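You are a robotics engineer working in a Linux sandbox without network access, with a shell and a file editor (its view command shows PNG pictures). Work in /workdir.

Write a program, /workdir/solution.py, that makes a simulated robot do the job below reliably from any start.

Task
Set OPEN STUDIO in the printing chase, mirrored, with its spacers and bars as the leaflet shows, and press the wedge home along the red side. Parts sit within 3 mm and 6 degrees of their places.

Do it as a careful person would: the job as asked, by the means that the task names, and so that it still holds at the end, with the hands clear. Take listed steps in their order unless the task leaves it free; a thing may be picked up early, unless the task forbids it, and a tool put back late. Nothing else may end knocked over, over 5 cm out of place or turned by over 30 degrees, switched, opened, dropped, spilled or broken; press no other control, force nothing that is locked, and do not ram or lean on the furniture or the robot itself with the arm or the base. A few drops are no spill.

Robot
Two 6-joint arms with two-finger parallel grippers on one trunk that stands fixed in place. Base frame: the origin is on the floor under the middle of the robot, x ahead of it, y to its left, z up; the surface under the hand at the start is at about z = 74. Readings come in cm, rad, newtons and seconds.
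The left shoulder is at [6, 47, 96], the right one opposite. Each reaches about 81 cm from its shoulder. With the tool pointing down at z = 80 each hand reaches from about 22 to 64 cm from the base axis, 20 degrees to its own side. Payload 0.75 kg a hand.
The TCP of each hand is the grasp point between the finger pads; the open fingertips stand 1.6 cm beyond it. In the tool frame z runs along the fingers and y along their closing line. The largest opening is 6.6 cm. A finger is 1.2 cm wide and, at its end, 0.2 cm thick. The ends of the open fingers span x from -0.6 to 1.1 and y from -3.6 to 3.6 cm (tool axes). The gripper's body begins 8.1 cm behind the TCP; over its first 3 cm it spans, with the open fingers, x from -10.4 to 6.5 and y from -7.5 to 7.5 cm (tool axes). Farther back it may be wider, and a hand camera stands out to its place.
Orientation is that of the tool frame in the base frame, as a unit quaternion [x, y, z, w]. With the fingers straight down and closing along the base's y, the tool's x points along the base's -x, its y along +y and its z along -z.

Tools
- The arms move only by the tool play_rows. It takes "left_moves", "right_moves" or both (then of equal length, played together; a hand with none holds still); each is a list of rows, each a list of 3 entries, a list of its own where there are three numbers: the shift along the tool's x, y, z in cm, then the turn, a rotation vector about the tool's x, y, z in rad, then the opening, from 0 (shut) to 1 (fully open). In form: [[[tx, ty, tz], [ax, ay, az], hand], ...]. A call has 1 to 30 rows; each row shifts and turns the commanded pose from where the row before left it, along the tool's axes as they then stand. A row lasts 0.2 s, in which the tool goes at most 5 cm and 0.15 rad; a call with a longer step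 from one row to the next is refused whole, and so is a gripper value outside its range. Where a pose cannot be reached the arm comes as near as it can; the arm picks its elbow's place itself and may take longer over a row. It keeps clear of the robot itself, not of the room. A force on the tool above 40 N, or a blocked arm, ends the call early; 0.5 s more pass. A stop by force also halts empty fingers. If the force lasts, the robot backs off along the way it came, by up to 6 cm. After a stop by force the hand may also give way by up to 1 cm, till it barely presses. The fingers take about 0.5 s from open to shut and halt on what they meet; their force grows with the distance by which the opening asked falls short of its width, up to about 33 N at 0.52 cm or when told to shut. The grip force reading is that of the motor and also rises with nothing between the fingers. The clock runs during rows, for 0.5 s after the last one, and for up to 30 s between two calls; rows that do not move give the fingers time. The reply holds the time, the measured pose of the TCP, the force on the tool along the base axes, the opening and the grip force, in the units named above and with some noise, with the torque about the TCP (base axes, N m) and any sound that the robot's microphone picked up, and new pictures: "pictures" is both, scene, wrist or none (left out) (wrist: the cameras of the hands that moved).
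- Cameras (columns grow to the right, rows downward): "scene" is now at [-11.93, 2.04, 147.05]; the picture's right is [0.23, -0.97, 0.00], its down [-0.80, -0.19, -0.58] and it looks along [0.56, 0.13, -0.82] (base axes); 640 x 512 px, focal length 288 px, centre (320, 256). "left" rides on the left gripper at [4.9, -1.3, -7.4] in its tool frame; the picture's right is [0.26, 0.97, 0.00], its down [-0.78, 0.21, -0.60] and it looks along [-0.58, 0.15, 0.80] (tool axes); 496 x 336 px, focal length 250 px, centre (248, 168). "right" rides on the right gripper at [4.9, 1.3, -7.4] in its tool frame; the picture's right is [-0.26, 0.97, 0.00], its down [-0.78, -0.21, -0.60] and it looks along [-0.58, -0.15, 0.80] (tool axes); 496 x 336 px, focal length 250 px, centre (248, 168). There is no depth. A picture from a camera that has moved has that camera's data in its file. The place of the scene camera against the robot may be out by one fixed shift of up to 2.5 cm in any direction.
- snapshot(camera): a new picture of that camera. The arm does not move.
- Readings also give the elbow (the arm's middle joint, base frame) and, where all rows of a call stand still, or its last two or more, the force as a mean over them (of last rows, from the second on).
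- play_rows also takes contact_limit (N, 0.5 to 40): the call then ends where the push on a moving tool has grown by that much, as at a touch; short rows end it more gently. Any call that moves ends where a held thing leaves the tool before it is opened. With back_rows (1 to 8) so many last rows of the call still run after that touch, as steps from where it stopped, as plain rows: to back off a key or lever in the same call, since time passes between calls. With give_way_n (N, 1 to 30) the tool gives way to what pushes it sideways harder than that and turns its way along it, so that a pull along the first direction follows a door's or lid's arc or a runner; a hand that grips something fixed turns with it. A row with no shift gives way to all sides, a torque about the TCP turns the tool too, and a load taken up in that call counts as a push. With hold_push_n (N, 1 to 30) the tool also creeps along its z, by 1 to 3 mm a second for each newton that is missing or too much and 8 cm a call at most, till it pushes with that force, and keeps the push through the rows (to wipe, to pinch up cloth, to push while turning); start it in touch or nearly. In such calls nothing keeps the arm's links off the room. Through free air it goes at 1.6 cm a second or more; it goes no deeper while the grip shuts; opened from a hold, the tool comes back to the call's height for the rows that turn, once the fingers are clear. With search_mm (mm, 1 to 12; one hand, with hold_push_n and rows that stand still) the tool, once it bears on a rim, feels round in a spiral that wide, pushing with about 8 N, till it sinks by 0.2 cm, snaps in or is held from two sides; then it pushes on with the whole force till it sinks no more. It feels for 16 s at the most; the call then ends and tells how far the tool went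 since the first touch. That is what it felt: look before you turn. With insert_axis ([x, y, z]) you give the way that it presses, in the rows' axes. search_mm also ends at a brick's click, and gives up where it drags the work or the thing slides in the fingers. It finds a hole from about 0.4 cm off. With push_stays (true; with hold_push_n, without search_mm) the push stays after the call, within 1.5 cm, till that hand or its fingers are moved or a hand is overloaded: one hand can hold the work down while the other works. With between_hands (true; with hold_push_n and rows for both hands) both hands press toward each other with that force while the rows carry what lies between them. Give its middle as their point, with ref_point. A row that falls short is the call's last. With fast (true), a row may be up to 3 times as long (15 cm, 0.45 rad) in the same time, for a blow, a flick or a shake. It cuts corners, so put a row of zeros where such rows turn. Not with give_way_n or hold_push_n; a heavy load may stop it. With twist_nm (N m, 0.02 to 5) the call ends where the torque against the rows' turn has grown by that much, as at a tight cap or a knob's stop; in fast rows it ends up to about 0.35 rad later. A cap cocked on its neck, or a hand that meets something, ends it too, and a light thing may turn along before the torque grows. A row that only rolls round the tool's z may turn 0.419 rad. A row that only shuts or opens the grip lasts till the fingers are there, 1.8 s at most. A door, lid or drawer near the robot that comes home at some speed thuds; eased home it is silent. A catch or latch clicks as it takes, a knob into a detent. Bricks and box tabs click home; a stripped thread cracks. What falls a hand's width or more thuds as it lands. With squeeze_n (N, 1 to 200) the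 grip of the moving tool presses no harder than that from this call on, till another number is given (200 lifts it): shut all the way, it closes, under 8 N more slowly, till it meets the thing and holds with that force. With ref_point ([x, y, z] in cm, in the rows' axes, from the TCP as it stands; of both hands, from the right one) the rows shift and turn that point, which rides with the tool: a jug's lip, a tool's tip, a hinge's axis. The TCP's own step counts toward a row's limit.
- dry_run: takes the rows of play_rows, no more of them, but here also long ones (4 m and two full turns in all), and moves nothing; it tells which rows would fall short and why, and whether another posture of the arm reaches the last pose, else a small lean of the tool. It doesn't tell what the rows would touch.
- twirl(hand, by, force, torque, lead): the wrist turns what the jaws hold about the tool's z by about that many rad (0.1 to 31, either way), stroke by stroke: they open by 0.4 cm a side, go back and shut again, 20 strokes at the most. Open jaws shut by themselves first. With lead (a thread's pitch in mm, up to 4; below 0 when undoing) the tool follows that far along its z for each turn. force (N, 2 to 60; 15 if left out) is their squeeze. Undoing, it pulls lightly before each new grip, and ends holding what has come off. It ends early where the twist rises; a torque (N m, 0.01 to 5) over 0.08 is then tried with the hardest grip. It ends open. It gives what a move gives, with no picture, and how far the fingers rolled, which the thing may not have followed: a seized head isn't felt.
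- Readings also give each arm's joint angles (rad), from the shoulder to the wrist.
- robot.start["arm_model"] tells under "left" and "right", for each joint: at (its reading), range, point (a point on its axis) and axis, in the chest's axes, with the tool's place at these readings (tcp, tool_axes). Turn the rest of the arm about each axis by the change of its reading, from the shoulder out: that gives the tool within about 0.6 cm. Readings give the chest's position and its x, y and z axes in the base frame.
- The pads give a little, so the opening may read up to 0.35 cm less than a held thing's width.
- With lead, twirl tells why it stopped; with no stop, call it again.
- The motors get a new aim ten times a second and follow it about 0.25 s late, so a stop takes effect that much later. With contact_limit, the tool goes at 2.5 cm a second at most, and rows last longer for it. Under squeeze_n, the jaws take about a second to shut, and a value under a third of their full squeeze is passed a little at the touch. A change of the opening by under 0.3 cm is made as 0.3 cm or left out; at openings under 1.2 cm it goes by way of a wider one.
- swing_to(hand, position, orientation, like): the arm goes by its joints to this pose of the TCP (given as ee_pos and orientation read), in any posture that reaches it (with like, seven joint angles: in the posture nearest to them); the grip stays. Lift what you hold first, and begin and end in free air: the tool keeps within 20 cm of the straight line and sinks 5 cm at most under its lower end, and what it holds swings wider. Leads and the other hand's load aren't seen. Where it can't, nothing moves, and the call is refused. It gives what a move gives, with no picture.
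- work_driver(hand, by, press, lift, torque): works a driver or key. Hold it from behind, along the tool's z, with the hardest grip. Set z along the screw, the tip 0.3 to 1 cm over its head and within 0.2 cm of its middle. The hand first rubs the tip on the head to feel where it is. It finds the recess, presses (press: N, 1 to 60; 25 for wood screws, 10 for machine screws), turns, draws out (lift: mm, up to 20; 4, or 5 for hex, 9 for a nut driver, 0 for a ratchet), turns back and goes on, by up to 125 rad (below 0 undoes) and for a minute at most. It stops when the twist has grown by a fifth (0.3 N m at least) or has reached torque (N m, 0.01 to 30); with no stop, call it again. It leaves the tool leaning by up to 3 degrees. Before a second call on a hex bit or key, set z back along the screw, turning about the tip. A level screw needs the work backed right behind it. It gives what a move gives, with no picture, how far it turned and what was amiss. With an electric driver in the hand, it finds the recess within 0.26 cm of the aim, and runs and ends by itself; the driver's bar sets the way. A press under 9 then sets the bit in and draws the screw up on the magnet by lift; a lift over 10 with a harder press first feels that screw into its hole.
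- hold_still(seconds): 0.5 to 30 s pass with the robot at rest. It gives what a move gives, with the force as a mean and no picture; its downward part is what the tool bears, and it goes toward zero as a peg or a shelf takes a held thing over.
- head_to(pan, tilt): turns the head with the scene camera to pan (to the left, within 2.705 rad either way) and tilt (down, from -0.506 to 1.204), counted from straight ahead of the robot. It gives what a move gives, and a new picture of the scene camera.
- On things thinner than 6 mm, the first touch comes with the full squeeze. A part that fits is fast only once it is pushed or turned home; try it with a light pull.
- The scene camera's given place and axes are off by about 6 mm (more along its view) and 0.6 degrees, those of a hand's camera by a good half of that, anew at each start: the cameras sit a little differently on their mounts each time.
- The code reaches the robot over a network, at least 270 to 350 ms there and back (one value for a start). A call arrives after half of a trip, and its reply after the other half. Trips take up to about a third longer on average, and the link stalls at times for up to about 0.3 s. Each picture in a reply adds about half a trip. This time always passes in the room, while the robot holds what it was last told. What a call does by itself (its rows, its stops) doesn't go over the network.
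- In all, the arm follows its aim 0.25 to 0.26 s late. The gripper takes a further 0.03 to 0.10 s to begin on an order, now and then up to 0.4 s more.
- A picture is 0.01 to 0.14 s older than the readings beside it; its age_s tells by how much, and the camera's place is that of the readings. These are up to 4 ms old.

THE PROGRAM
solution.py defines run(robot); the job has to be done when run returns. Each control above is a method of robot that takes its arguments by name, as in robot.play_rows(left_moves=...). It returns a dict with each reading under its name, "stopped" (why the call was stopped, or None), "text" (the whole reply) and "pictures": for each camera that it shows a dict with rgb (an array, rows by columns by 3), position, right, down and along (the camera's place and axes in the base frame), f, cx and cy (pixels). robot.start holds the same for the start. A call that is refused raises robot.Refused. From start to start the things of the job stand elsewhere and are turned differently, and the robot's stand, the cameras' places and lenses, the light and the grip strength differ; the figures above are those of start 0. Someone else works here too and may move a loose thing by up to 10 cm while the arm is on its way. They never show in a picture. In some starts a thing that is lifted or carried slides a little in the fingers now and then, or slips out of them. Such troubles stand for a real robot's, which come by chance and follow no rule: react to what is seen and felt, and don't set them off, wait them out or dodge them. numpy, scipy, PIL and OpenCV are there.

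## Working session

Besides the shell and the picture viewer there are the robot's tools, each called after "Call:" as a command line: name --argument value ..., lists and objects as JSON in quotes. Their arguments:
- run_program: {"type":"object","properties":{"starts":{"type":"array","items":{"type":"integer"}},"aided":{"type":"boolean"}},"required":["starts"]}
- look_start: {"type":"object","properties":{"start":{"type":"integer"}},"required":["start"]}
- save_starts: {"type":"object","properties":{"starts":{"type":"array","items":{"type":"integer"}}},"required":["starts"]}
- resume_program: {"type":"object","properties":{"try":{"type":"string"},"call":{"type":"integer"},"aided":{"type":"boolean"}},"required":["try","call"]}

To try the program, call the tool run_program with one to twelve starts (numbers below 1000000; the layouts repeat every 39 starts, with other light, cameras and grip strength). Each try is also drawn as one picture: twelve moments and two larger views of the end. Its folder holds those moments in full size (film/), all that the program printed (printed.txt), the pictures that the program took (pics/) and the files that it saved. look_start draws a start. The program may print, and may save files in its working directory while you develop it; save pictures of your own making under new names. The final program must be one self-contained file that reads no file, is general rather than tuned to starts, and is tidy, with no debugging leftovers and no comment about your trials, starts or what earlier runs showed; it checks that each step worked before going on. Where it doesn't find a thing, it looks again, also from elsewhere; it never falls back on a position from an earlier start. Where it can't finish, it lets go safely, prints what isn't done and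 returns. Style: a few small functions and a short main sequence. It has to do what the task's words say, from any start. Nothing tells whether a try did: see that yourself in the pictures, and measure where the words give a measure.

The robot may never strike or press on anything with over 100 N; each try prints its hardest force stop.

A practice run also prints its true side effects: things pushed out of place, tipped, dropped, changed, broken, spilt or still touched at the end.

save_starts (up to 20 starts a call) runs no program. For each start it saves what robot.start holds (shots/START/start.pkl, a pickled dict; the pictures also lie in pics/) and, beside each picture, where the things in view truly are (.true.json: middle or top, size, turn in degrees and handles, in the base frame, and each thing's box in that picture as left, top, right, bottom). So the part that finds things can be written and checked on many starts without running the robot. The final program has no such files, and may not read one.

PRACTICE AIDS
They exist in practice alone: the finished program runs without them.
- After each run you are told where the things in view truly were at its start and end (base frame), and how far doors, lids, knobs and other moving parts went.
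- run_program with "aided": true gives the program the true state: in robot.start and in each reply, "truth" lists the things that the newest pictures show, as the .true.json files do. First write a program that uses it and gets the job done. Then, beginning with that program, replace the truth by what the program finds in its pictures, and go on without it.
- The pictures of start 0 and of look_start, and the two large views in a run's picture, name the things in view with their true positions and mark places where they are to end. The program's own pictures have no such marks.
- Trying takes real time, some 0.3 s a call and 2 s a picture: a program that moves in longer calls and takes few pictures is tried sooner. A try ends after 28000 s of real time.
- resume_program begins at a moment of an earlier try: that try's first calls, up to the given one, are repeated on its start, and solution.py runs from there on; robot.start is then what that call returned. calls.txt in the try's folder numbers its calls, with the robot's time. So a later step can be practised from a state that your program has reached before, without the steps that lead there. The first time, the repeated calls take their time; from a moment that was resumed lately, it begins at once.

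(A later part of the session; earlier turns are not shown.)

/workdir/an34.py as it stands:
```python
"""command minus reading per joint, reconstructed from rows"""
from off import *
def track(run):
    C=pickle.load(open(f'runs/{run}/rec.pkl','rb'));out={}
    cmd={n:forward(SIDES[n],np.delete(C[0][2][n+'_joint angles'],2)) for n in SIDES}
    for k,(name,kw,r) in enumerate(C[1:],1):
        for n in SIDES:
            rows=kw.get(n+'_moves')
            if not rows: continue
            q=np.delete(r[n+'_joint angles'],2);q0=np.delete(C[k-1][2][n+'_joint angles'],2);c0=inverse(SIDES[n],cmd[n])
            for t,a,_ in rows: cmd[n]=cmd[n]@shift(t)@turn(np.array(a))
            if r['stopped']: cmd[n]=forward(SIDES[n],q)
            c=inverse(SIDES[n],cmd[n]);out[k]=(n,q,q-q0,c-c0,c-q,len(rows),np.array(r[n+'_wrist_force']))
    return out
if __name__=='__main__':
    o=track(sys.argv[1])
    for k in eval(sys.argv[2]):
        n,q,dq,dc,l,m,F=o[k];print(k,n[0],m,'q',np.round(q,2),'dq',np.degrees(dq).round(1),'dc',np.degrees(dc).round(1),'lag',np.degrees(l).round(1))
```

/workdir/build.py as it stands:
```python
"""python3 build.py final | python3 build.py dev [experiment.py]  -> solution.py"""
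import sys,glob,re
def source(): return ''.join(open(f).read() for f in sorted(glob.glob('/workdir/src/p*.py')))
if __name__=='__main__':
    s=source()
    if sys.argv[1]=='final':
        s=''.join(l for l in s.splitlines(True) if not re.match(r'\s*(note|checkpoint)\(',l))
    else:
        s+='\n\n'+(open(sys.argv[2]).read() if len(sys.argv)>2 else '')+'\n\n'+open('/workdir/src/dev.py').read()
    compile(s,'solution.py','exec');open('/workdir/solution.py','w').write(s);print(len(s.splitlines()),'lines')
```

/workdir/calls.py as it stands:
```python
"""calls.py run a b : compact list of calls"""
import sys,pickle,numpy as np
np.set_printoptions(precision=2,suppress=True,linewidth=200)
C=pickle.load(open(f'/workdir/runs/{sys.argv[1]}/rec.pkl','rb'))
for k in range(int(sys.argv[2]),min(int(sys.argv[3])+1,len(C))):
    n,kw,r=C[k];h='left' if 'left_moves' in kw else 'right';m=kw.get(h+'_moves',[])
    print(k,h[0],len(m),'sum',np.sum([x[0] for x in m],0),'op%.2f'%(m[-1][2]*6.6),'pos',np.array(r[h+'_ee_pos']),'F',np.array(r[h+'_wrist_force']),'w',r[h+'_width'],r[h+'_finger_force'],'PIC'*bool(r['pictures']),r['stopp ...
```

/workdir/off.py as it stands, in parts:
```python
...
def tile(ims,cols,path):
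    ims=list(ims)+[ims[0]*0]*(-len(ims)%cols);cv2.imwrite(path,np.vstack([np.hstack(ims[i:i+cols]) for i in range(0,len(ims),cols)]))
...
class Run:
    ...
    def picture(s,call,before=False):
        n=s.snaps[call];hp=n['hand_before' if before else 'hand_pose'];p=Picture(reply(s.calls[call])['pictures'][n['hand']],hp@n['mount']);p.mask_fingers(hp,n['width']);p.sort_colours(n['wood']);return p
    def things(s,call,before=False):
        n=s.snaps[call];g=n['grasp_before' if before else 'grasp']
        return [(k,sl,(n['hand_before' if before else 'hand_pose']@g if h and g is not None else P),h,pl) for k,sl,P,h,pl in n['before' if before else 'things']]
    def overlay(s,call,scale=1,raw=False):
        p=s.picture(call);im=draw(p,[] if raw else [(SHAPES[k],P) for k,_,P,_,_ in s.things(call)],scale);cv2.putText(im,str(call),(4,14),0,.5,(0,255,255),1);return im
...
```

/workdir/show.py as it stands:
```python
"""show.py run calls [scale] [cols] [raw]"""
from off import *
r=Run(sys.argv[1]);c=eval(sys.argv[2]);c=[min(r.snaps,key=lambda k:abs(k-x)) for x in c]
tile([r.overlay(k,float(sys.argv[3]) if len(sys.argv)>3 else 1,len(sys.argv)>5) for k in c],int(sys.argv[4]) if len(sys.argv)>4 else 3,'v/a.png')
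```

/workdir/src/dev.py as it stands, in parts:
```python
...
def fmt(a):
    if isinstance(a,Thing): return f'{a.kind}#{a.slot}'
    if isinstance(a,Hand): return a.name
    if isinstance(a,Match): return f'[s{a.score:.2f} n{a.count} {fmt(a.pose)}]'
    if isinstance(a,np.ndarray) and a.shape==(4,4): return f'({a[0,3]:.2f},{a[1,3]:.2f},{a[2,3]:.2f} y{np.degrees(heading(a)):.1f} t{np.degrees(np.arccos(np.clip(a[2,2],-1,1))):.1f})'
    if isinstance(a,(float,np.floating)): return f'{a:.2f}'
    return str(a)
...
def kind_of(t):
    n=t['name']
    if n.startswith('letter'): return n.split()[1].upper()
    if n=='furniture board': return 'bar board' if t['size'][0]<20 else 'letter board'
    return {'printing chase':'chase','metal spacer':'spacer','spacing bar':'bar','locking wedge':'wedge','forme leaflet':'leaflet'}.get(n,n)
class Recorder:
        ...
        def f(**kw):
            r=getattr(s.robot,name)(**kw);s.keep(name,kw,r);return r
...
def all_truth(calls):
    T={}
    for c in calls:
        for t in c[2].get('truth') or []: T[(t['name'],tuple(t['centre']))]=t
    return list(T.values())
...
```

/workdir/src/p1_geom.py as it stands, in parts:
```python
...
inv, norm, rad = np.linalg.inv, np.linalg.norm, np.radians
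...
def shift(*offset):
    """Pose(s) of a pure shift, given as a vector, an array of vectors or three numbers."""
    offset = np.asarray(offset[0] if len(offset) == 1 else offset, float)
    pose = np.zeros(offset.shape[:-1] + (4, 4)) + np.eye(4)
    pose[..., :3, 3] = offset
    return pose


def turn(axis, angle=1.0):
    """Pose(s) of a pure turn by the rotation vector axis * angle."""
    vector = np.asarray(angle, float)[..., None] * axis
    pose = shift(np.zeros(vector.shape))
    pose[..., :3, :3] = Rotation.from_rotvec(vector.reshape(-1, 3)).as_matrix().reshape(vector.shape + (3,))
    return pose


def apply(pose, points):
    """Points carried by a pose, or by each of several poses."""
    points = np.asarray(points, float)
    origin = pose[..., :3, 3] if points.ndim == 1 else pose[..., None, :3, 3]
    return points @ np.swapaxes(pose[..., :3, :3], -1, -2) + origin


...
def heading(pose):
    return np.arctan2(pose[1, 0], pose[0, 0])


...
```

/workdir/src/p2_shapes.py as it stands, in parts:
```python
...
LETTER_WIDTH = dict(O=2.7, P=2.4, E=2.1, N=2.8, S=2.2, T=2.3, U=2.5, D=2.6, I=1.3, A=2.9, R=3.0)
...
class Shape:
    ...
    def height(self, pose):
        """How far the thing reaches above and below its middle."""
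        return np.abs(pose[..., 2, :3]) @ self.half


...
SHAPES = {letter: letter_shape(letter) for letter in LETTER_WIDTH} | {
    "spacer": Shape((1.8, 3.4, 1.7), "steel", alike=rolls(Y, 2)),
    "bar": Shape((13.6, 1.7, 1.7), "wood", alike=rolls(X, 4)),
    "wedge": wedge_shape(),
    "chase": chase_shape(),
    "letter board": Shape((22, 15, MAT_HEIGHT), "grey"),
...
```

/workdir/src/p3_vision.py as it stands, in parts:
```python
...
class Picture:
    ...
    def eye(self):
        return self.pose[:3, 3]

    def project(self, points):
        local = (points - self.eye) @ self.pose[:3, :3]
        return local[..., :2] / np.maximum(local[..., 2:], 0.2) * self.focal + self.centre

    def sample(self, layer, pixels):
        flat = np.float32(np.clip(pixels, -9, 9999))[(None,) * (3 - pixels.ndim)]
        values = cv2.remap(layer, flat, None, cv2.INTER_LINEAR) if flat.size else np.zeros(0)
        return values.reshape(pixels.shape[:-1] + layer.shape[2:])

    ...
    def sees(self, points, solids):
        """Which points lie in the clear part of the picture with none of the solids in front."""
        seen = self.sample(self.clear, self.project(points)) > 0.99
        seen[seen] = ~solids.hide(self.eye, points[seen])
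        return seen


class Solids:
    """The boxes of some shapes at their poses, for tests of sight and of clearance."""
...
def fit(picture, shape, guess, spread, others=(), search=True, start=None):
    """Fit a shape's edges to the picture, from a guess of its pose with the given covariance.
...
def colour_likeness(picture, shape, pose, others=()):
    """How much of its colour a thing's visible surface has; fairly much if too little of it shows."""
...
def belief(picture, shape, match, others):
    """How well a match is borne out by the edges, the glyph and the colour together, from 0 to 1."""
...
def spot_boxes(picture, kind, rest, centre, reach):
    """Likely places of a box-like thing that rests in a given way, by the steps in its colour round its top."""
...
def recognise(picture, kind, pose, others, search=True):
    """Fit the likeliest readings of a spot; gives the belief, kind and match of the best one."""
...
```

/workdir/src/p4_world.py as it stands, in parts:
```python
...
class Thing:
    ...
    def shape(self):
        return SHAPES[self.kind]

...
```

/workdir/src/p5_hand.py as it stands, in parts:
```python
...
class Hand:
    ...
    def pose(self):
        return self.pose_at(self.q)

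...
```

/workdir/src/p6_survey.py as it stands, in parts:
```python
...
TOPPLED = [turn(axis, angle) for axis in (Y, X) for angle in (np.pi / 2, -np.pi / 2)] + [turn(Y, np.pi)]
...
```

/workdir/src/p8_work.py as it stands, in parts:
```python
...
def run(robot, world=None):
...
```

```bash
cd /workdir && python3 calls.py 021_start3 54 66; python3 calls.py 021_start3 114 124; python3 calls.py 021_start23 92 105; awk '$1==296' runs/021_start3/log.txt | grep 'spacer#16' | cut -c1-150;  awk '$1>=277 && $1<=296' runs/021_start3/log.txt | grep 'absorb spacer#16' | cut -c1-150
```

```text
54 r 12 sum [ 2.16 -0.24  6.22] op6.60 pos [48.42 -6.22 81.37] F [-7.6 -9.   0.4] w 6.6 0.1    
55 r 1 sum [0 0 0] op6.60 pos [48.46 -6.25 81.38] F [-7.4 -7.  -0.1] w 6.6 0.1 PIC   
56 r 6 sum [ 0.78 -0.21  3.63] op6.60 pos [48.41 -6.27 78.15] F [-0.2 -0.9  2. ] w 6.6 0.0    
57 r 2 sum [-0.27  0.01 -0.6 ] op6.60 pos [48.32 -6.26 77.98] F [ 3.4  3.9 -1.6] w 6.6 0.1    
58 r 2 sum [-0.08  0.11 -0.14] op6.60 pos [48.21 -6.26 77.96] F [-2.1 -1.6  0.4] w 6.6 0.1    
59 r 4 sum [ 0.64 -0.1   2.37] op6.60 pos [48.32 -6.18 76.54] F [2.4 1.6 2.9] w 6.6 0.1    
60 r 27 sum [17.33 -0.83 -3.33] op6.60 pos [30.63 -6.78 76.38] F [ 4.1  6.6 -3.8] w 6.6 0.0    
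61 r 2 sum [-1.31 -0.17  0.8 ] op6.60 pos [31.66 -6.92 76.51] F [-2.3 -5.7  2.5] w 6.6 0.0    
62 r 7 sum [-0.75  0.42 -6.12] op6.60 pos [31.7  -7.11 81.39] F [ 0.  -0.9 -4.3] w 6.6 0.0    
63 r 23 sum [-1.3   0.21 -4.64] op6.60 pos [32.19 -8.38 86.88] F [ 4.1  5.6 -2.6] w 6.6 0.0    
64 r 1 sum [0 0 0] op6.60 pos [32.19 -8.4  86.89] F [ 3.9  5.7 -0.6] w 6.6 0.1 PIC   
65 r 10 sum [  6.65  -0.95 -12.67] op6.60 pos [25.5  -8.48 98.82] F [ 0.2 -1.  -3.2] w 6.6 0.1    
66 r 1 sum [0 0 0] op6.60 pos [25.48 -8.48 98.85] F [-0.2 -0.4 -3.3] w 6.6 0.1 PIC   
114 r 30 sum [-10.2    4.01  21.27] op6.60 pos [39.96 -7.02 81.32] F [-5.3 -6.4  1.8] w 6.6 0.1    
115 r 1 sum [0 0 0] op6.60 pos [39.97 -7.   81.32] F [-5.4 -7.3  1.3] w 6.6 0.1 PIC   
116 r 6 sum [ 0.49 -0.1   3.73] op6.60 pos [40.06 -6.92 78.12] F [0.9 1.1 2. ] w 6.6 0.1    
117 r 2 sum [-0.18 -0.11 -0.47] op6.60 pos [39.95 -6.97 78.03] F [2.4 2.9 0. ] w 6.6 0.1    
118 r 4 sum [ 0.26 -0.01  2.19] op6.60 pos [39.91 -7.04 76.36] F [1.4 1.4 2.5] w 6.6 0.1    
119 r 15 sum [ 9.14  0.04 -1.08] op6.60 pos [34.48 -8.18 76.93] F [15.7  3.9 -2. ] w 6.6 0.1    
120 r 4 sum [2.89 0.74 0.59] op6.60 pos [31.71 -7.23 76.77] F [12.2 -1.3  1.5] w 6.56 0.0    
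121 r 4 sum [1.1  0.72 0.39] op6.60 pos [29.39 -5.97 76.61] F [ 5.6 -5.   3.3] w 6.56 0.0    
122 r 3 sum [-3.98 -1.23 -0.57] op6.60 pos [30.29 -6.2  76.64] F [-3.6 -6.8  1.6] w 6.6 0.0    
123 r 6 sum [ 0.3   0.23 -6.01] op6.60 pos [30.12 -6.38 81.4 ] F [ 0.4 -1.5 -3.4] w 6.6 0.1    
124 r 25 sum [-0.52 -0.01 -4.45] op6.60 pos [30.67 -4.27 86.81] F [ -5.3 -11.3   0.1] w 6.6 0.1    
92 l 1 sum [0 0 0] op6.60 pos [38.31 14.07 81.58] F [ 0.2 -0.8  1.9] w 6.57 0.1 PIC   
93 l 6 sum [-0.14  0.22  3.42] op6.60 pos [38.32 14.34 78.09] F [ 0.  -0.9  2.3] w 6.57 0.1    
94 l 2 sum [-0.28 -0.78 -0.84] op6.60 pos [38.35 14.05 78.23] F [-3.6  2.6  0.6] w 6.57 0.0    
95 l 2 sum [0.25 0.33 0.14] op6.60 pos [38.34 14.05 78.24] F [ 0.   1.2 -0.2] w 6.57 0.1    
96 l 2 sum [ 0.    0.05 -0.  ] op6.60 pos [38.18 14.29 78.23] F [-1.9  1.7  0.5] w 6.57 0.1    
97 l 2 sum [-0.14 -0.16 -0.  ] op6.60 pos [38.48 14.07 78.31] F [-1.2  1.4  0.6] w 6.57 0.0    
98 l 4 sum [0.36 0.32 2.3 ] op6.60 pos [38.42 14.17 76.62] F [ 0.8 -0.5  2.2] w 6.57 0.1    
99 l 14 sum [ 8.69  0.16 -0.71] op6.60 pos [30.16 14.13 77.15] F [ 1.5 -2.5  0.4] w 6.57 0.0    
100 l 4 sum [0.72 0.04 0.6 ] op6.60 pos [29.14 14.14 76.72] F [-0.4  2.   2.2] w 6.57 0.0    
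101 l 2 sum [-1.57  0.08 -0.09] op6.60 pos [30.07 14.13 76.52] F [-3.9  4.3  1.6] w 6.57 0.0    
102 l 6 sum [ 0.37 -0.69 -5.72] op6.60 pos [30.05 14.23 81.29] F [-0.6  0.  -4.1] w 6.57 0.0    
103 l 23 sum [-0.2  -0.04 -5.8 ] op6.60 pos [30.77 12.22 87.98] F [-3.5  6.9 -0.2] w 6.57 0.1    
104 l 1 sum [0 0 0] op6.60 pos [30.82 12.21 87.99] F [-1.4  3.2  0.1] w 6.57 0.1 PIC   
105 l 12 sum [ 10.17  -5.53 -10.96] op6.60 pos [22.25 17.   99.69] F [ 2.9 -5.9  0.4] w 6.57 0.1    
 296 absorb spacer#16 [s0.80 n39 (39.25,-14.15,75.18 y-89.2 t0.2)] 0.86 77.22
 296 track spacer#16 [s0.80 n39 (39.25,-14.15,75.18 y-89.2 t0.2)] 0.86 0.50
 296 !earlier [('spacer#16', 0, array([ 1.36, -0.13,  0.02, -0.  , -0.  ,  0.  ]))]
 296 absorb spacer#16 [s0.80 n39 (39.25,-14.15,75.18 y-89.2 t0.2)] 0.86 77.22
```

```bash
cd /workdir && cat > an38.py <<'E'
from off import *
import multiprocessing
def perches(thing_pose,shape):
    out=[]
    for axis,sign,rise in itertools.product((0,1),(1,-1),(0.5,1.2)):
        level=shift(thing_pose[:3,3])@turn(Z,heading(thing_pose));half=shape.half
        ang=np.arcsin(min(rise/(2*half[axis]),.7));way=np.eye(3)[axis]*sign
        out.append(level@shift(0,0,half[axis]*np.sin(ang)+half[2]*(np.cos(ang)-1))@turn(np.cross(way,Z),ang))
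    return out
def one(run):
    R=Run(run);out=[]
    for l in open(f'runs/{run}/log.txt'):
        if '!set' in l or '!pushed' in l:
            c=int(l.split()[0]);sl=int(l.split()[2].split('#')[1])
            if c not in R.snaps: continue
            p=R.picture(c);T=R.things(c);t=[t for t in T if t[1]==sl][0];o=[(SHAPES[k],P) for k,s_,P,_,_ in T if s_!=sl];sh=SHAPES[t[0]];P=t[2]
            m=fit(p,sh,P,np.diag([.1,.1,.05,.005,.005,.02])**2,o,search=False);b=belief(p,sh,m,o);res=[]
            a=.25/sh.radius
            for g in perches(P,sh):
                n=fit(p,sh,g,np.diag([.25,.25,.1,a*.5,a*.5,a*.3])**2,o);res.append((n.score+belief(p,sh,n,o),n.score,np.degrees(np.arccos(min(1,abs(n.pose[2,:3]).max()))),n.pose[2,3]-P[2,3]))
            r=max(res);out.append(f'{t[0][:2]} {m.score:.2f}/{b:.2f}:{r[0]-m.score-b:+.2f}t{r[2]:.0f}z{r[3]:.1f}')
    print(run[4:],' | '.join(out),flush=True)
multiprocessing.Pool(2).map(one,sys.argv[1:],1)
E
export OMP_NUM_THREADS=1; time python3 an38.py 021_start{3,9,16,23,24} 018_start32
```

```text
start3 sp 0.97/0.98:+0.04t14z0.1 | O 0.87/1.02:+0.07t1z0.2 | P 0.82/0.97:+0.00t8z0.3 | E 0.75/0.90:+0.18t8z0.2 | N 0.72/0.87:+0.31t9z0.2 | sp 0.97/0.99:+0.03t16z0.1 | ba 0.97/0.98:+0.01t4z0.4 | ba 0.92/0.96:-0.01t2z0.2 | S 0.80/0.95:+0.10t13z0.3 | T 0.94/1.09:+0.05t6z0.1 | U 0.70/0.85:+0.28t10z0.2 | D 0.75/0.90:+0.26t4z0.2 | I 0.76/0.91:+0.15t11z0.4 | O 0.87/1.02:+0.01t3z0.0 | ba 1.00/1.00:+0.00t2z0.2
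start9 sp 0.99/0.99:-0.02t12z0.1 | O 0.86/1.01:+0.22t6z0.3 | P 0.82/0.97:+0.23t6z0.3 | E 0.88/1.03:+0.14t7z0.2 | N 0.87/1.02:+0.01t2z0.1 | sp 0.99/0.97:-0.01t2z0.1 | ba 0.94/0.97:-0.03t3z0.2 | ba 0.94/0.97:+0.00t2z0.2 | S 0.88/1.03:+0.16t7z0.2 | T 0.94/1.09:+0.05t5z0.2 | U 0.94/1.09:-0.04t4z0.1 | D 0.94/1.06:+0.03t4z0.2 | I 0.80/0.95:+0.08t4z0.2 | O 0.83/0.98:+0.18t10z0.1 | ba 0.96/0.98:+0.02t1z0.1 | ba 0.91/0.95:+0.06t13z0.1 | ba 0.86/0.93:+0.06t17z0.1 | we 0.93/0.93:+0.04t2z0.2
start16 sp 0.96/0.98:-0.05t11z0.5 | O 0.89/1.04:+0.01t2z0.1 | P 0.82/0.97:+0.20t5z0.2 | E 0.82/0.97:+0.02t12z0.1 | N 0.77/0.92:+0.21t3z0.1 | sp 0.69/0.77:+0.42t20z0.5 | ba 0.98/0.99:+0.00t2z0.2 | ba 0.94/0.97:+0.01t2z0.2 | S 0.82/0.97:+0.16t7z0.2 | T 0.93/1.06:+0.02t5z0.2 | U 0.88/1.03:+0.02t5z0.2 | D 0.85/1.00:-0.02t4z0.1 | I 0.91/1.06:-0.11t5z0.2 | O 0.80/0.95:-0.04t4z0.3 | ba 0.99/1.00:+0.00t2z0.2 | ba 0.94/0.97:+0.01t2z0.2 | ba 0.93/0.97:+0.03t2z0.1 | we 0.97/0.94:+0.01t3z0.2
start23 sp 0.88/0.70:+0.15t16z0.2 | O 0.96/1.11:+0.01t1z0.1 | P 0.82/0.97:+0.11t5z0.2 | E 0.86/1.01:+0.05t14z0.1 | N 0.88/1.03:-0.00t0z0.1 | sp 0.97/0.98:-0.07t7z0.2 | ba 0.91/0.96:+0.01t5z0.6 | ba 0.97/0.99:+0.03t2z0.1 | S 0.89/1.04:+0.13t6z0.2 | T 0.84/0.99:+0.03t10z0.1 | U 0.88/1.03:+0.06t9z0.1 | D 0.82/0.97:-0.01t5z0.2 | I 0.91/0.58:+0.20t12z0.2 | O 0.73/0.88:+0.14t5z0.2 | ba 0.92/0.96:+0.01t5z0.5
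start32 sp 0.95/0.97:+0.07t14z0.1 | O 0.80/0.95:+0.19t5z0.3 | P 0.87/1.02:+0.09t5z0.2 | E 0.95/1.10:-0.01t0z0.1 | N 0.78/0.93:+0.20t3z0.1 | sp 0.96/0.98:-0.05t7z0.2
start24 sp 0.95/0.98:-0.06t17z0.2 | O 0.81/0.96:+0.01t1z0.1 | P 0.82/0.97:+0.07t4z0.2 | E 0.80/0.95:+0.26t7z0.3 | N 0.81/0.96:+0.20t4z0.2 | sp 0.96/0.96:-0.01t8z0.2 | ba 0.98/0.99:+0.00t2z0.2 | ba 0.93/0.97:-0.01t2z0.2 | ba 0.92/0.96:-0.02t2z0.2 | S 0.89/1.04:+0.04t9z0.1 | T 0.83/0.98:+0.10t15z0.5 | U 0.82/0.97:+0.08t5z0.2 | D 0.85/1.00:+0.16t4z0.2 | I 0.87/1.02:+0.02t2z0.2 | O 0.91/1.06:+0.02t5z0.1 | ba 0.99/0.99:-0.01t2z0.2
real	0m10.247s
user	0m18.035s
sys	0m0.228s
```

```bash
cd /workdir && cat resume.py; grep '!' runs/021_start24/log.txt | cut -c1-170 | grep -v 'no hand can' | sed -n 1,40p; awk '$1>=436 && $1<=443' runs/021_start24/log.txt | grep -v 'absorb\|track'|cut -c1-150;  python3 an34.py 021_start24 "range(438,445)"; grep -c . runs/021_start22/log.txt; grep -n 'found I\|absorb I' runs/021_start22/log.txt | cut -c1-130 | tail -12
```

```text
"""python3 resume.py RUN CALL [experiment.py] : build a dev solution that goes on from a checkpoint"""
import sys,pickle,base64,zlib,subprocess
K=pickle.load(open(f'/workdir/runs/{sys.argv[1]}/checks.pkl','rb'))
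if len(sys.argv)<3: print(sorted(K));sys.exit()
blob=base64.b64encode(zlib.compress(K[int(sys.argv[2])])).decode()
body=open(sys.argv[3]).read() if len(sys.argv)>3 else 'def go_on(robot,world): _whole(robot,world)\n'
open('/tmp/exp.py','w').write(f'''import base64,zlib
_whole=run
def run(robot):
    go_on(robot,restore(robot,zlib.decompress(base64.b64decode("{blob}"))))
'''+body)
subprocess.run(['python3','/workdir/build.py','dev','/tmp/exp.py'])
  52 !chase (51.86,-6.36,74.82 y-88.2 t0.2) (35.00,-6.33,74.82 y-88.0 t0.2)
  52 !stage P#12 (38.73,4.03,75.15 y27.6 t0.1) left 1.19 (29.96,7.67,75.25 y72.6 t0.0)
  76 !chase (51.76,-6.29,74.81 y-88.2 t0.3) (35.00,-6.33,74.82 y-88.0 t0.2)
  94 !chase (34.56,-6.70,74.81 y-87.9 t0.2) (35.00,-6.33,74.82 y-88.0 t0.2)
 103 !gauge spacer#16 1.75 1.80
 129 !set spacer#16 right 1.35 [-0.28 -0.26  0.04  0.   -0.    0.01] True true(-0.3,-0.2,0.0 y0 t0) ch[35.0, -6.8]-87
 156 !set O#5 left 4.23 [-0.18 -0.07  0.07  0.    0.   -0.01] True true(-0.2,-0.1,0.1 y-1 t0) ch[35.1, -6.8]-87
 183 !set P#12 right 1.09 [-0.13 -0.11  0.05  0.    0.    0.  ] True true(-0.1,-0.2,0.1 y0 t0) ch[35.1, -6.8]-87
 183 !stage E#4 (60.81,18.56,75.15 y-179.9 t0.0) left 2.50 (50.96,32.17,75.25 y-89.9 t0.0)
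 229 !set E#4 left 1.38 [-0.11 -0.15  0.07  0.   -0.   -0.  ] True true(-0.1,-0.1,0.1 y0 t0) ch[35.1, -6.8]-87
 252 !set N#7 left 0.82 [-0.13 -0.12  0.08  0.   -0.   -0.  ] True true(-0.0,-0.2,0.1 y0 t0) ch[35.1, -6.8]-87
 261 !gauge spacer#20 1.82 1.80
 284 !set spacer#20 right 1.68 [-0.2  -0.16  0.06 -0.    0.    0.01] True true(-0.1,-0.1,0.0 y0 t0) ch[35.1, -6.8]-87
 310 !set bar#17 right 0.60 [-0.04 -1.2   0.05 -0.   -0.   -0.01] True true(0.0,-1.2,0.0 y-1 t0) ch[35.1, -6.8]-87
 321 !pushed bar#17 [ 0.   -0.34 -0.01  0.    0.    0.01] True true(-0.0,-0.4,0.0 y0 t0) ch[35.1, -6.8]-87
 335 !pushed bar#17 [-0.04 -0.1  -0.01  0.   -0.    0.  ] True true(-0.0,-0.1,0.0 y0 t0) ch[35.1, -6.8]-87
 361 !set S#6 left 4.02 [-0.22 -0.44  0.05  0.    0.   -0.03] True true(-0.2,-0.4,0.1 y-2 t0) ch[35.2, -6.9]-86
 361 !stage T#8 (55.67,6.76,75.95 y-90.4 t0.0) left 2.77 (29.96,7.67,75.25 y89.6 t0.0)
 404 !set T#8 right 2.05 [-0.19 -0.34  0.05  0.   -0.    0.01] True true(-0.2,-0.4,0.1 y1 t0) ch[35.4, -6.9]-86
 428 !set U#9 left 2.41 [-0.19 -0.11  0.06 -0.   -0.    0.  ] True true(-0.2,-0.1,0.1 y0 t0) ch[35.4, -6.9]-86
 442 !trouble the left hand has met something
 472 !set D#14 left 1.87 [-0.29 -0.11  0.06  0.   -0.   -0.  ] True true(-0.3,-0.1,0.1 y0 t0) ch[35.4, -6.9]-86
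 472 !stage I#13 (65.29,21.27,75.14 y65.0 t0.0) left 1.63 (54.46,32.17,75.25 y-25.0 t0.0)
 514 !set I#13 left 2.30 [-0.43 -0.3   0.06  0.    0.    0.  ] True true(-0.4,-0.3,0.1 y0 t0) ch[35.4, -6.9]-86
 540 !set O#3 left 1.55 [-0.21 -0.41  0.06  0.    0.    0.01] True true(-0.2,-0.4,0.1 y0 t0) ch[35.5, -6.9]-86
 571 !set bar#18 right 2.15 [ 0.03 -1.24  0.05 -0.    0.   -0.  ] True true(0.1,-1.2,0.0 y0 t0) ch[35.5, -6.9]-86
 437 settled 0.12
 438 take D#14 3.40 3.27 (0.20,0.06,1.90 y-0.1 t172.4)
 441 load D#14 [s0.91 n126 (34.08,-4.66,77.84 y-85.4 t1.4)] [ 0.08  0.02 -0.06 -0.   -0.   -0.  ]
 442 settled 0.86
 442 !trouble the left hand has met something
438 l 2 q [0.3  0.38 2.16 0.2  0.45 2.55] dq [ 0.   0.   0.  -0.1  0.   0.1] dc [-0.  0.  0. -0.  0.  0.] lag [-0.4  0.6 -0.2 -1.9  0.2  1.3]
439 l 4 q [0.3  0.29 2.15 0.17 0.56 2.59] dq [ 0.  -5.5 -0.6 -1.8  5.9  2.2] dc [-0.3 -7.1 -1.  -1.3  6.   1.5] lag [-0.7 -1.  -0.6 -1.3  0.3  0.6]
440 l 29 q [1.04 0.92 0.99 0.1  1.09 2.7 ] dq [ 42.7  35.9 -66.4  -3.8  30.8   6.4] dc [ 43.2  37.  -65.2  -1.9  30.    4.9] lag [-0.2  0.1  0.6  0.6 -0.5 -1. ]
441 l 1 q [1.04 0.92 0.99 0.1  1.09 2.7 ] dq [0.  0.1 0.  0.1 0.  0. ] dc [0. 0. 0. 0. 0. 0.] lag [-0.2  0.   0.6  0.5 -0.5 -1. ]
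442 l 3 q [1.03 0.92 0.99 0.11 1.08 2.69] dq [-0.4  0.   0.   0.5 -0.5 -0.7] dc [-0.5 -1.7  0.4  0.3 -0.4 -0.5] lag [-0.3 -1.7  1.   0.4 -0.4 -0.8]
443 l 26 q [0.89 0.67 1.43 0.18 1.09 0.87] dq [  -8.1  -14.2   25.1    3.7    0.1 -104.2] dc [  -7.8  -12.    24.6    3.3    0.5 -104. ] lag [-0.   0.5  0.5 -0.1  0.  -0.5]
444 l 1 q [0.89 0.67 1.43 0.18 1.08 0.87] dq [ 0.   0.   0.1  0.  -0.1  0. ] dc [0. 0. 0. 0. 0. 0.] lag [-0.   0.5  0.4 -0.1  0.1 -0.5]
958
644:  60 found I [s0.44 n22 (40.66,23.95,77.07 y12.6 t99.5)] 0.48
645:  60 found I [s0.43 n18 (36.87,29.74,76.57 y-75.1 t83.3)] 0.46
646:  60 found I [s0.55 n20 (35.91,22.54,76.91 y-165.5 t103.4)] 0.58
647:  60 found I [s0.35 n21 (40.81,23.89,76.89 y-174.2 t81.7)] 0.43
648:  60 found I [s0.44 n23 (36.82,30.02,76.26 y99.1 t85.2)] 0.41
649:  60 found I [s0.53 n23 (38.84,40.80,76.50 y-88.4 t79.9)] 0.37
650:  60 found I [s0.93 n14 (35.64,20.73,76.54 y162.7 t148.2)] 0.96
651:  60 absorb I#14 [s0.93 n14 (35.64,20.73,76.54 y162.7 t148.2)] 0.96 0.29
652:  60 found I [s0.76 n21 (36.71,28.22,75.86 y116.3 t144.9)] 0.78
653:  60 absorb I#15 [s0.76 n21 (36.71,28.22,75.86 y116.3 t144.9)] 0.78 0.01
654:  60 found I [s0.57 n29 (45.38,37.69,76.00 y-90.7 t157.2)] 0.57
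655:  60 found I [s0.49 n20 (41.44,22.39,75.63 y9.6 t163.7)] 0.46
```

```bash
cd /workdir && python3 - <<'E'
from off import *
R=Run('021_start22');print(list(R.snaps))
for t in all_truth(R.calls):
    if kind_of(t) in LETTER_WIDTH: print(kind_of(t),t['centre'],t['yaw'],t['tilt'],end=' | ')
print();c=max(R.snaps);print([(k,s,fmt(P)) for k,s,P,_,_ in R.things(c) if k=='I'])
E
grep 'found I' runs/021_start22/log.txt | awk '$NF>0.6' | cut -c1-130; grep 'track I' runs/021_start22/log.txt | cut -c1-130; python3 show.py 021_start22 "[c for c in (20,22,24,26,28,30,32,34,36,38,40,42,44,46,48,50,52,54,56,58,60,62) if c in R.snaps][-9:]" 1 3
```

```text
[1, 2, 5, 7, 9, 11, 13, 15, 17, 19, 21, 23, 25, 27, 29, 31, 33, 36, 39, 41, 43, 46, 48, 50, 52, 54, 57, 60, 64, 66, 68, 70, 72, 74, 76, 78, 80, 82, 84, 86, 88, 90, 92, 94, 96, 98, 100, 102, 104]
O [55.9, 27.0, 76.0] -90.0 0 | P [36.1, 17.3, 75.2] -1.0 0 | E [65.8, 30.2, 75.2] -170.0 0 | N [46.5, 40.8, 75.2] -138.0 0 | S [37.2, 27.0, 75.2] 116.0 0 | T [55.9, 16.9, 76.0] -90.0 0 | U [48.5, 24.2, 76.0] -90.0 0 | D [40.4, 39.7, 75.2] -44.0 0 | I [61.9, 32.6, 74.6] -121.0 90 | O [42.2, 19.2, 75.2] 3.0 0 | 
[('I', 14, '(35.83,21.07,76.71 y163.4 t147.8)'), ('I', 15, '(36.84,28.31,75.80 y116.7 t145.0)')]
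  52 found I [s0.62 n21 (41.08,21.75,76.75 y93.3 t87.7)] 0.67
  52 found I [s0.68 n22 (36.33,28.10,75.82 y-67.2 t108.0)] 0.64
  52 found I [s0.60 n21 (41.07,21.78,76.76 y-86.3 t87.6)] 0.65
  52 found I [s0.64 n21 (36.36,28.13,76.30 y115.1 t105.3)] 0.63
  54 found I [s0.67 n17 (57.41,17.15,77.00 y-176.7 t68.6)] 0.65
  54 found I [s0.56 n19 (47.60,41.31,76.30 y38.1 t104.2)] 0.64
  54 found I [s0.63 n18 (55.52,19.46,76.34 y-99.7 t101.2)] 0.62
  60 found I [s0.93 n14 (35.64,20.73,76.54 y162.7 t148.2)] 0.96
  60 found I [s0.76 n21 (36.71,28.22,75.86 y116.3 t144.9)] 0.78Traceback (most recent call last):
  File "/workdir/show.py", line 3, in <module>
    r=Run(sys.argv[1]);c=eval(sys.argv[2]);c=[min(r.snaps,key=lambda k:abs(k-x)) for x in c]
                         ~~~~^^^^^^^^^^^^^
  File "<string>", line 1, in <module>
NameError: name 'R' is not defined. Did you mean: 'r'?
```

```bash
cd /workdir && python3 - <<'E'
from off import *
R=Run('021_start22');ims=[]
for c in R.snaps:
    p=R.picture(c);px=p.project(np.array([61.9,32.6,74.6]))
    if 0<px[0]<496 and 0<px[1]<336 and c<62: print(c,px.round(),norm(p.eye-(61.9,32.6,74.6)).round(),end='; ');ims.append(R.overlay(c))
ims=ims[-8:]+[R.overlay(60)];tile(ims,3,'v/a.png')
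E
```

```text
1 [266. 208.] 43.0; 5 [403. 173.] 48.0; 7 [247. 206.] 41.0; 11 [251. 227.] 34.0; 13 [217. 228.] 30.0; 15 [315. 150.] 16.0; 17 [197. 182.] 27.0; 19 [166. 223.] 34.0; 21 [283. 281.] 31.0; 23 [214. 308.] 36.0; 25 [286. 165.] 24.0; 27 [163.  67.] 28.0; 29 [95. 94.] 34.0; 31 [39. 69.] 26.0; 33 [115. 257.] 41.0; 36 [ 53. 207.] 46.0; 39 [298.  53.] 24.0; 41 [170. 320.] 42.0; 43 [103. 304.] 45.0; 46 [ 33. 115.] 42.0; 50 [127. 173.] 22.0; 54 [247.  93.] 24.0; 57 [ 39. 298.] 50.0; 
```

View /workdir/v/a.png

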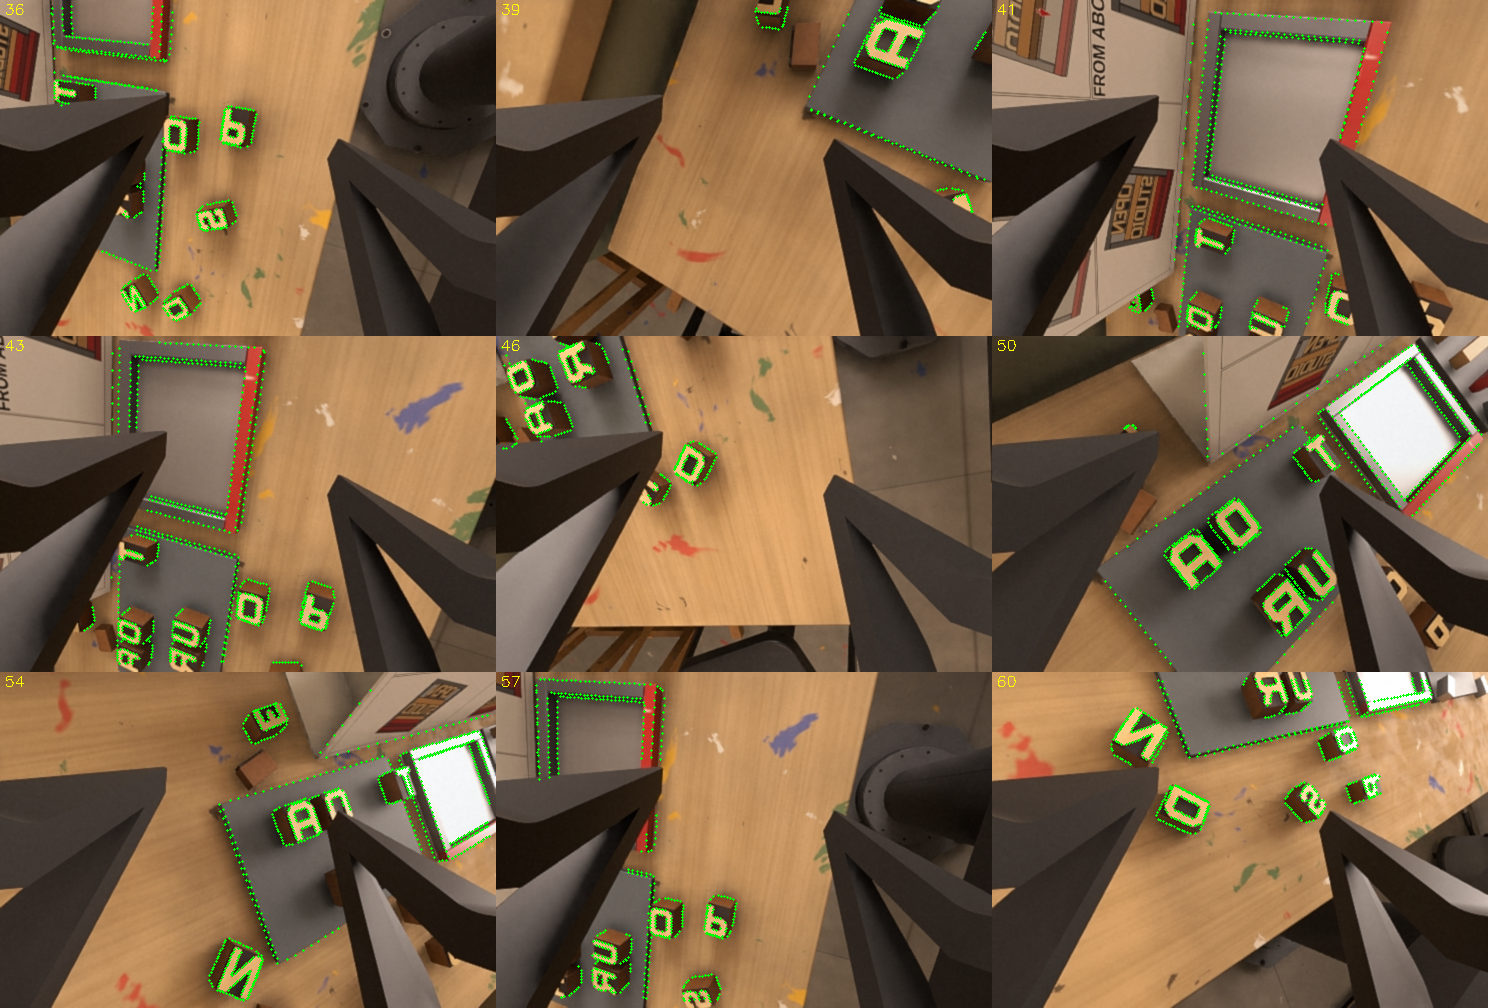

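```bash
cd /workdir && cat > an39.py <<'E'
from off import *
R=Run('021_start22');ims=[];P=np.array([61.9,32.6,74.6])
for c in (13,15,17,25,39,54):
    p=R.picture(c);px=p.project(P).astype(int);x,y=np.clip(px,50,(446,286))
    crop=lambda a:cv2.resize(a[y-50:y+50,x-50:x+50],None,fx=2.4,fy=2.4,interpolation=cv2.INTER_CUBIC)
    ims+=[crop(np.uint8(np.clip(p.image,0,255))[...,::-1].copy()),crop(np.uint8(np.dstack([p.colours['dark']]*3)*255))]
    o=[(SHAPES[k],Q) for k,s,Q,_,_ in R.things(c) if k!='I']
    for rest in TOPPLED[:2]:
        sp=spot_boxes(p,'I',rest,P+(-3,2,0),18);print(c,[(round(v,2),fmt(q)) for v,k,q in sp if norm(q[:3,3]-P)<3],[round(v,2) for v,_,_ in sp])
        for v,k,q in sp:
            if norm(q[:3,3]-P)<3: r=recognise(p,k,q,o);print('   ',r[0],fmt(r[2]),colour_likeness(p,SHAPES['I'],r[2].pose,o))
tile(ims,6,'v/a.png')
E
python3 an39.py
```

```text
13 [] [np.float32(0.72), np.float32(0.67), np.float32(0.62), np.float32(0.59), np.float32(0.57), np.float32(0.56)]
13 [] [np.float32(0.72), np.float32(0.67), np.float32(0.62), np.float32(0.59), np.float32(0.57), np.float32(0.56)]
15 [(np.float32(0.55), '(63.76,32.23,75.05 y20.0 t90.0)'), (np.float32(0.51), '(63.13,30.37,75.05 y90.0 t90.0)')] [np.float32(0.55), np.float32(0.52), np.float32(0.51), np.float32(0.5), np.float32(0.47), np.float32(0.47)]
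    0.4886011191857871 [s0.52 n43 (63.52,32.26,75.56 y-155.1 t96.8)] 1
    0.1436453865452222 [s0.18 n36 (63.10,30.45,74.73 y125.3 t87.3)] 1
15 [(np.float32(0.55), '(63.76,32.23,75.05 y20.0 t90.0)'), (np.float32(0.51), '(63.13,30.37,75.05 y90.0 t90.0)')] [np.float32(0.55), np.float32(0.52), np.float32(0.51), np.float32(0.5), np.float32(0.47), np.float32(0.47)]
    0.40041475946606153 [s0.41 n39 (63.39,32.22,75.40 y-160.7 t120.5)] 1
    0.15509679397161819 [s0.16 n35 (63.16,30.23,75.00 y-42.5 t93.0)] 1
17 [] [np.float32(0.67), np.float32(0.64), np.float32(0.63), np.float32(0.57), np.float32(0.57), np.float32(0.57)]
17 [] [np.float32(0.67), np.float32(0.64), np.float32(0.63), np.float32(0.57), np.float32(0.57), np.float32(0.57)]
25 [(np.float32(0.59), '(63.55,32.33,75.05 y20.0 t90.0)'), (np.float32(0.51), '(62.85,30.61,75.05 y160.0 t90.0)')] [np.float32(0.63), np.float32(0.59), np.float32(0.56), np.float32(0.52), np.float32(0.51), np.float32(0.51)]
    0.47574655011988454 [s0.53 n26 (63.32,32.30,75.84 y-43.5 t86.0)] 1
    0.25370309790261214 [s0.33 n28 (63.23,30.67,75.56 y-63.8 t85.1)] 1
25 [(np.float32(0.59), '(63.55,32.33,75.05 y20.0 t90.0)'), (np.float32(0.51), '(62.85,30.61,75.05 y160.0 t90.0)')] [np.float32(0.63), np.float32(0.59), np.float32(0.56), np.float32(0.52), np.float32(0.51), np.float32(0.51)]
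    0.35177347303945766 [s0.40 n24 (63.26,32.25,75.40 y-171.7 t118.0)] 1
    0.20428740354242297 [s0.28 n24 (63.25,30.50,75.48 y-22.3 t96.1)] 1
39 [] [np.float32(0.54), np.float32(0.46), np.float32(0.46), np.float32(0.45), np.float32(0.44), np.float32(0.42)]
39 [] [np.float32(0.54), np.float32(0.46), np.float32(0.46), np.float32(0.45), np.float32(0.44), np.float32(0.42)]
54 [] [np.float32(0.7), np.float32(0.57), np.float32(0.56), np.float32(0.55), np.float32(0.54), np.float32(0.54)]
54 [] [np.float32(0.7), np.float32(0.57), np.float32(0.56), np.float32(0.55), np.float32(0.54), np.float32(0.54)]
```

View /workdir/v/a.png

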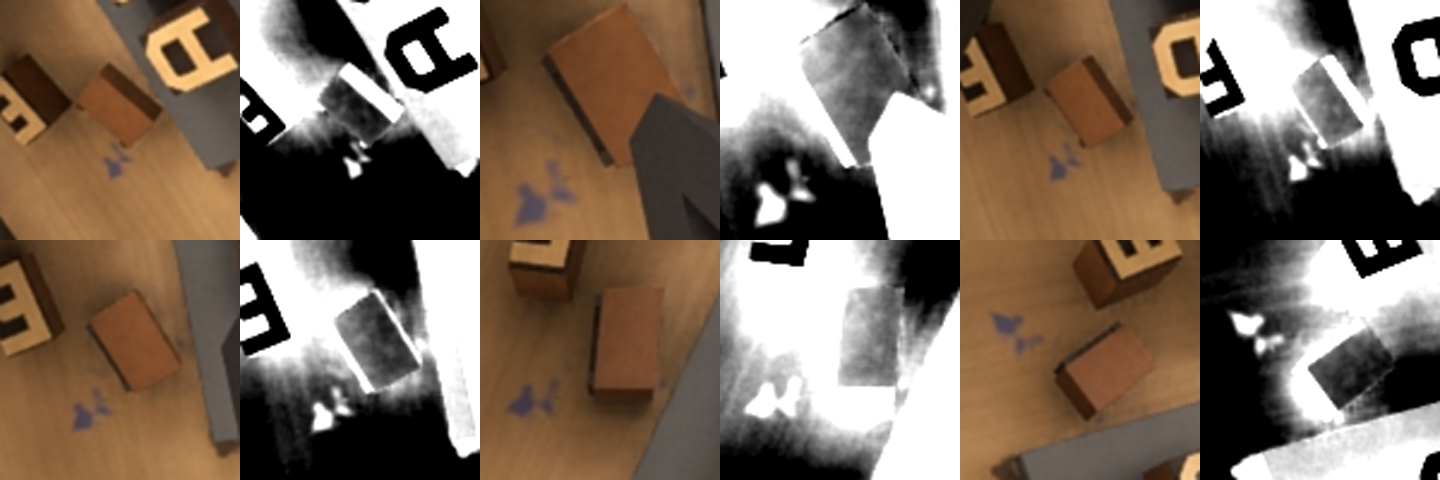

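```bash
cd /workdir && cat > an40.py <<'E'
from off import *
R=Run('021_start22');P=np.array([61.9,32.6,74.6])
spots={13:(118,106),17:(605-480,100),25:(133,100),39:(150,100),54:(145,130)}
for c,(u,v) in spots.items():
    p=R.picture(c);px=p.project(P).astype(int);x,y=np.clip(px,50,(446,286));u,v=int(x-50+u/2.4),int(y-50+v/2.4)
    L=p.log-R.snaps[c]['wood'];a=L[v-3:v+4,u-3:u+4].reshape(-1,3);f=lambda a:np.c_[a[:,0],a[:,0]-a[:,1],a[:,2]-a[:,0]]
    b=f(L[y-50:y+50,x-50:x+50].reshape(-1,3));t=b[(b[:,2]<.1)&(b[:,0]>-.8)]
    print(c,np.exp(R.snaps[c]['wood']).round(),f(a).mean(0),f(a).std(0),'around',np.percentile(t[:,1],[10,50,80]))
for run in ['021_start3','021_start9','021_start16','021_start23','021_start24','021_start0','021_start35']:
    R=Run(run);S=[];W=[];T=[]
    for c in list(R.snaps)[2:30]:
        p=R.picture(c);L=p.log-R.snaps[c]['wood'];th=R.things(c);sol=Solids([(SHAPES[k],Q) for k,_,Q,_,_ in th])
        for k,_,Q,_,_ in th:
            sh=SHAPES[k]
            if sh.glyph is not None: pts=apply(Q,np.array([(1,0,0),(-1,0,0),(0,1,0),(0,-1,0)])*sh.half*1.02);dst=S
            elif k=='wedge': pts=Q[:3,3][None]+Z*sh.height(Q)*1.02;dst=W
            else: continue
            pts=pts[p.sees(pts,sol)]
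            if len(pts) and norm(p.eye-Q[:3,3])<30: dst+=list(p.sample(np.float32(L),p.project(pts)))
        a=f(L[p.clear>0][::50]);T+=list(a[(np.abs(a[:,2])<.15)&(a[:,0]>-.7)&(a[:,0]<.3),1])
    S=f(np.array(S));S=S[(S[:,0]>np.percentile(S[:,0],70))&(S[:,0]<-.2)]
    print(run,np.exp(R.snaps[c]['wood']).round(),'bright sides',np.median(S,0),'wedge',np.median(f(np.array(W)),0) if W else '', 'table',np.percentile(T,[5,50,90,97]))
E
python3 an40.py
```

```text
13 [208. 163. 113.] [-0.29  0.2  -0.3 ] [0.02 0.01 0.03] around [0.01 0.04 0.06]
17 [208. 163. 113.] [-0.38  0.2  -0.3 ] [0.02 0.01 0.01] around [0.02 0.05 0.06]
25 [208. 163. 113.] [-0.33  0.19 -0.26] [0.02 0.01 0.01] around [0.03 0.05 0.06]
39 [208. 163. 113.] [-0.42  0.15 -0.14] [0.02 0.   0.01] around [0.02 0.05 0.06]
54 [208. 163. 113.] [-0.31  0.15 -0.15] [0.01 0.   0.01] around [0.02 0.05 0.07]
021_start3 [182. 145. 106.] bright sides [-0.53  0.1  -0.12] wedge [ 0.11  0.82 -0.71] table [-0.03  0.02  0.05  0.07]
021_start9 [183. 143. 101.] bright sides [-0.49  0.12 -0.16] wedge [ 0.    0.76 -0.58] table [-0.02  0.01  0.04  0.06]
021_start16 [220. 176. 122.] bright sides [-0.49  0.08 -0.07] wedge [-0.01  0.66 -0.47] table [-0.02  0.01  0.04  0.06]
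021_start23 [188. 152. 109.] bright sides [-0.64  0.06 -0.04] wedge  table [-0.03  0.    0.03  0.06]
021_start24 [215. 170. 120.] bright sides [-0.47  0.12 -0.17] wedge [ 0.01  0.79 -0.6 ] table [-0.03  0.    0.03  0.06]
021_start0 [197. 156. 109.] bright sides [-0.62  0.15 -0.23] wedge  table [-0.01  0.03  0.06  0.08]
021_start35 [217. 178. 133.] bright sides [-0.33  0.19 -0.34] wedge [-0.    0.83 -0.68] table [-0.02  0.    0.04  0.06]
```

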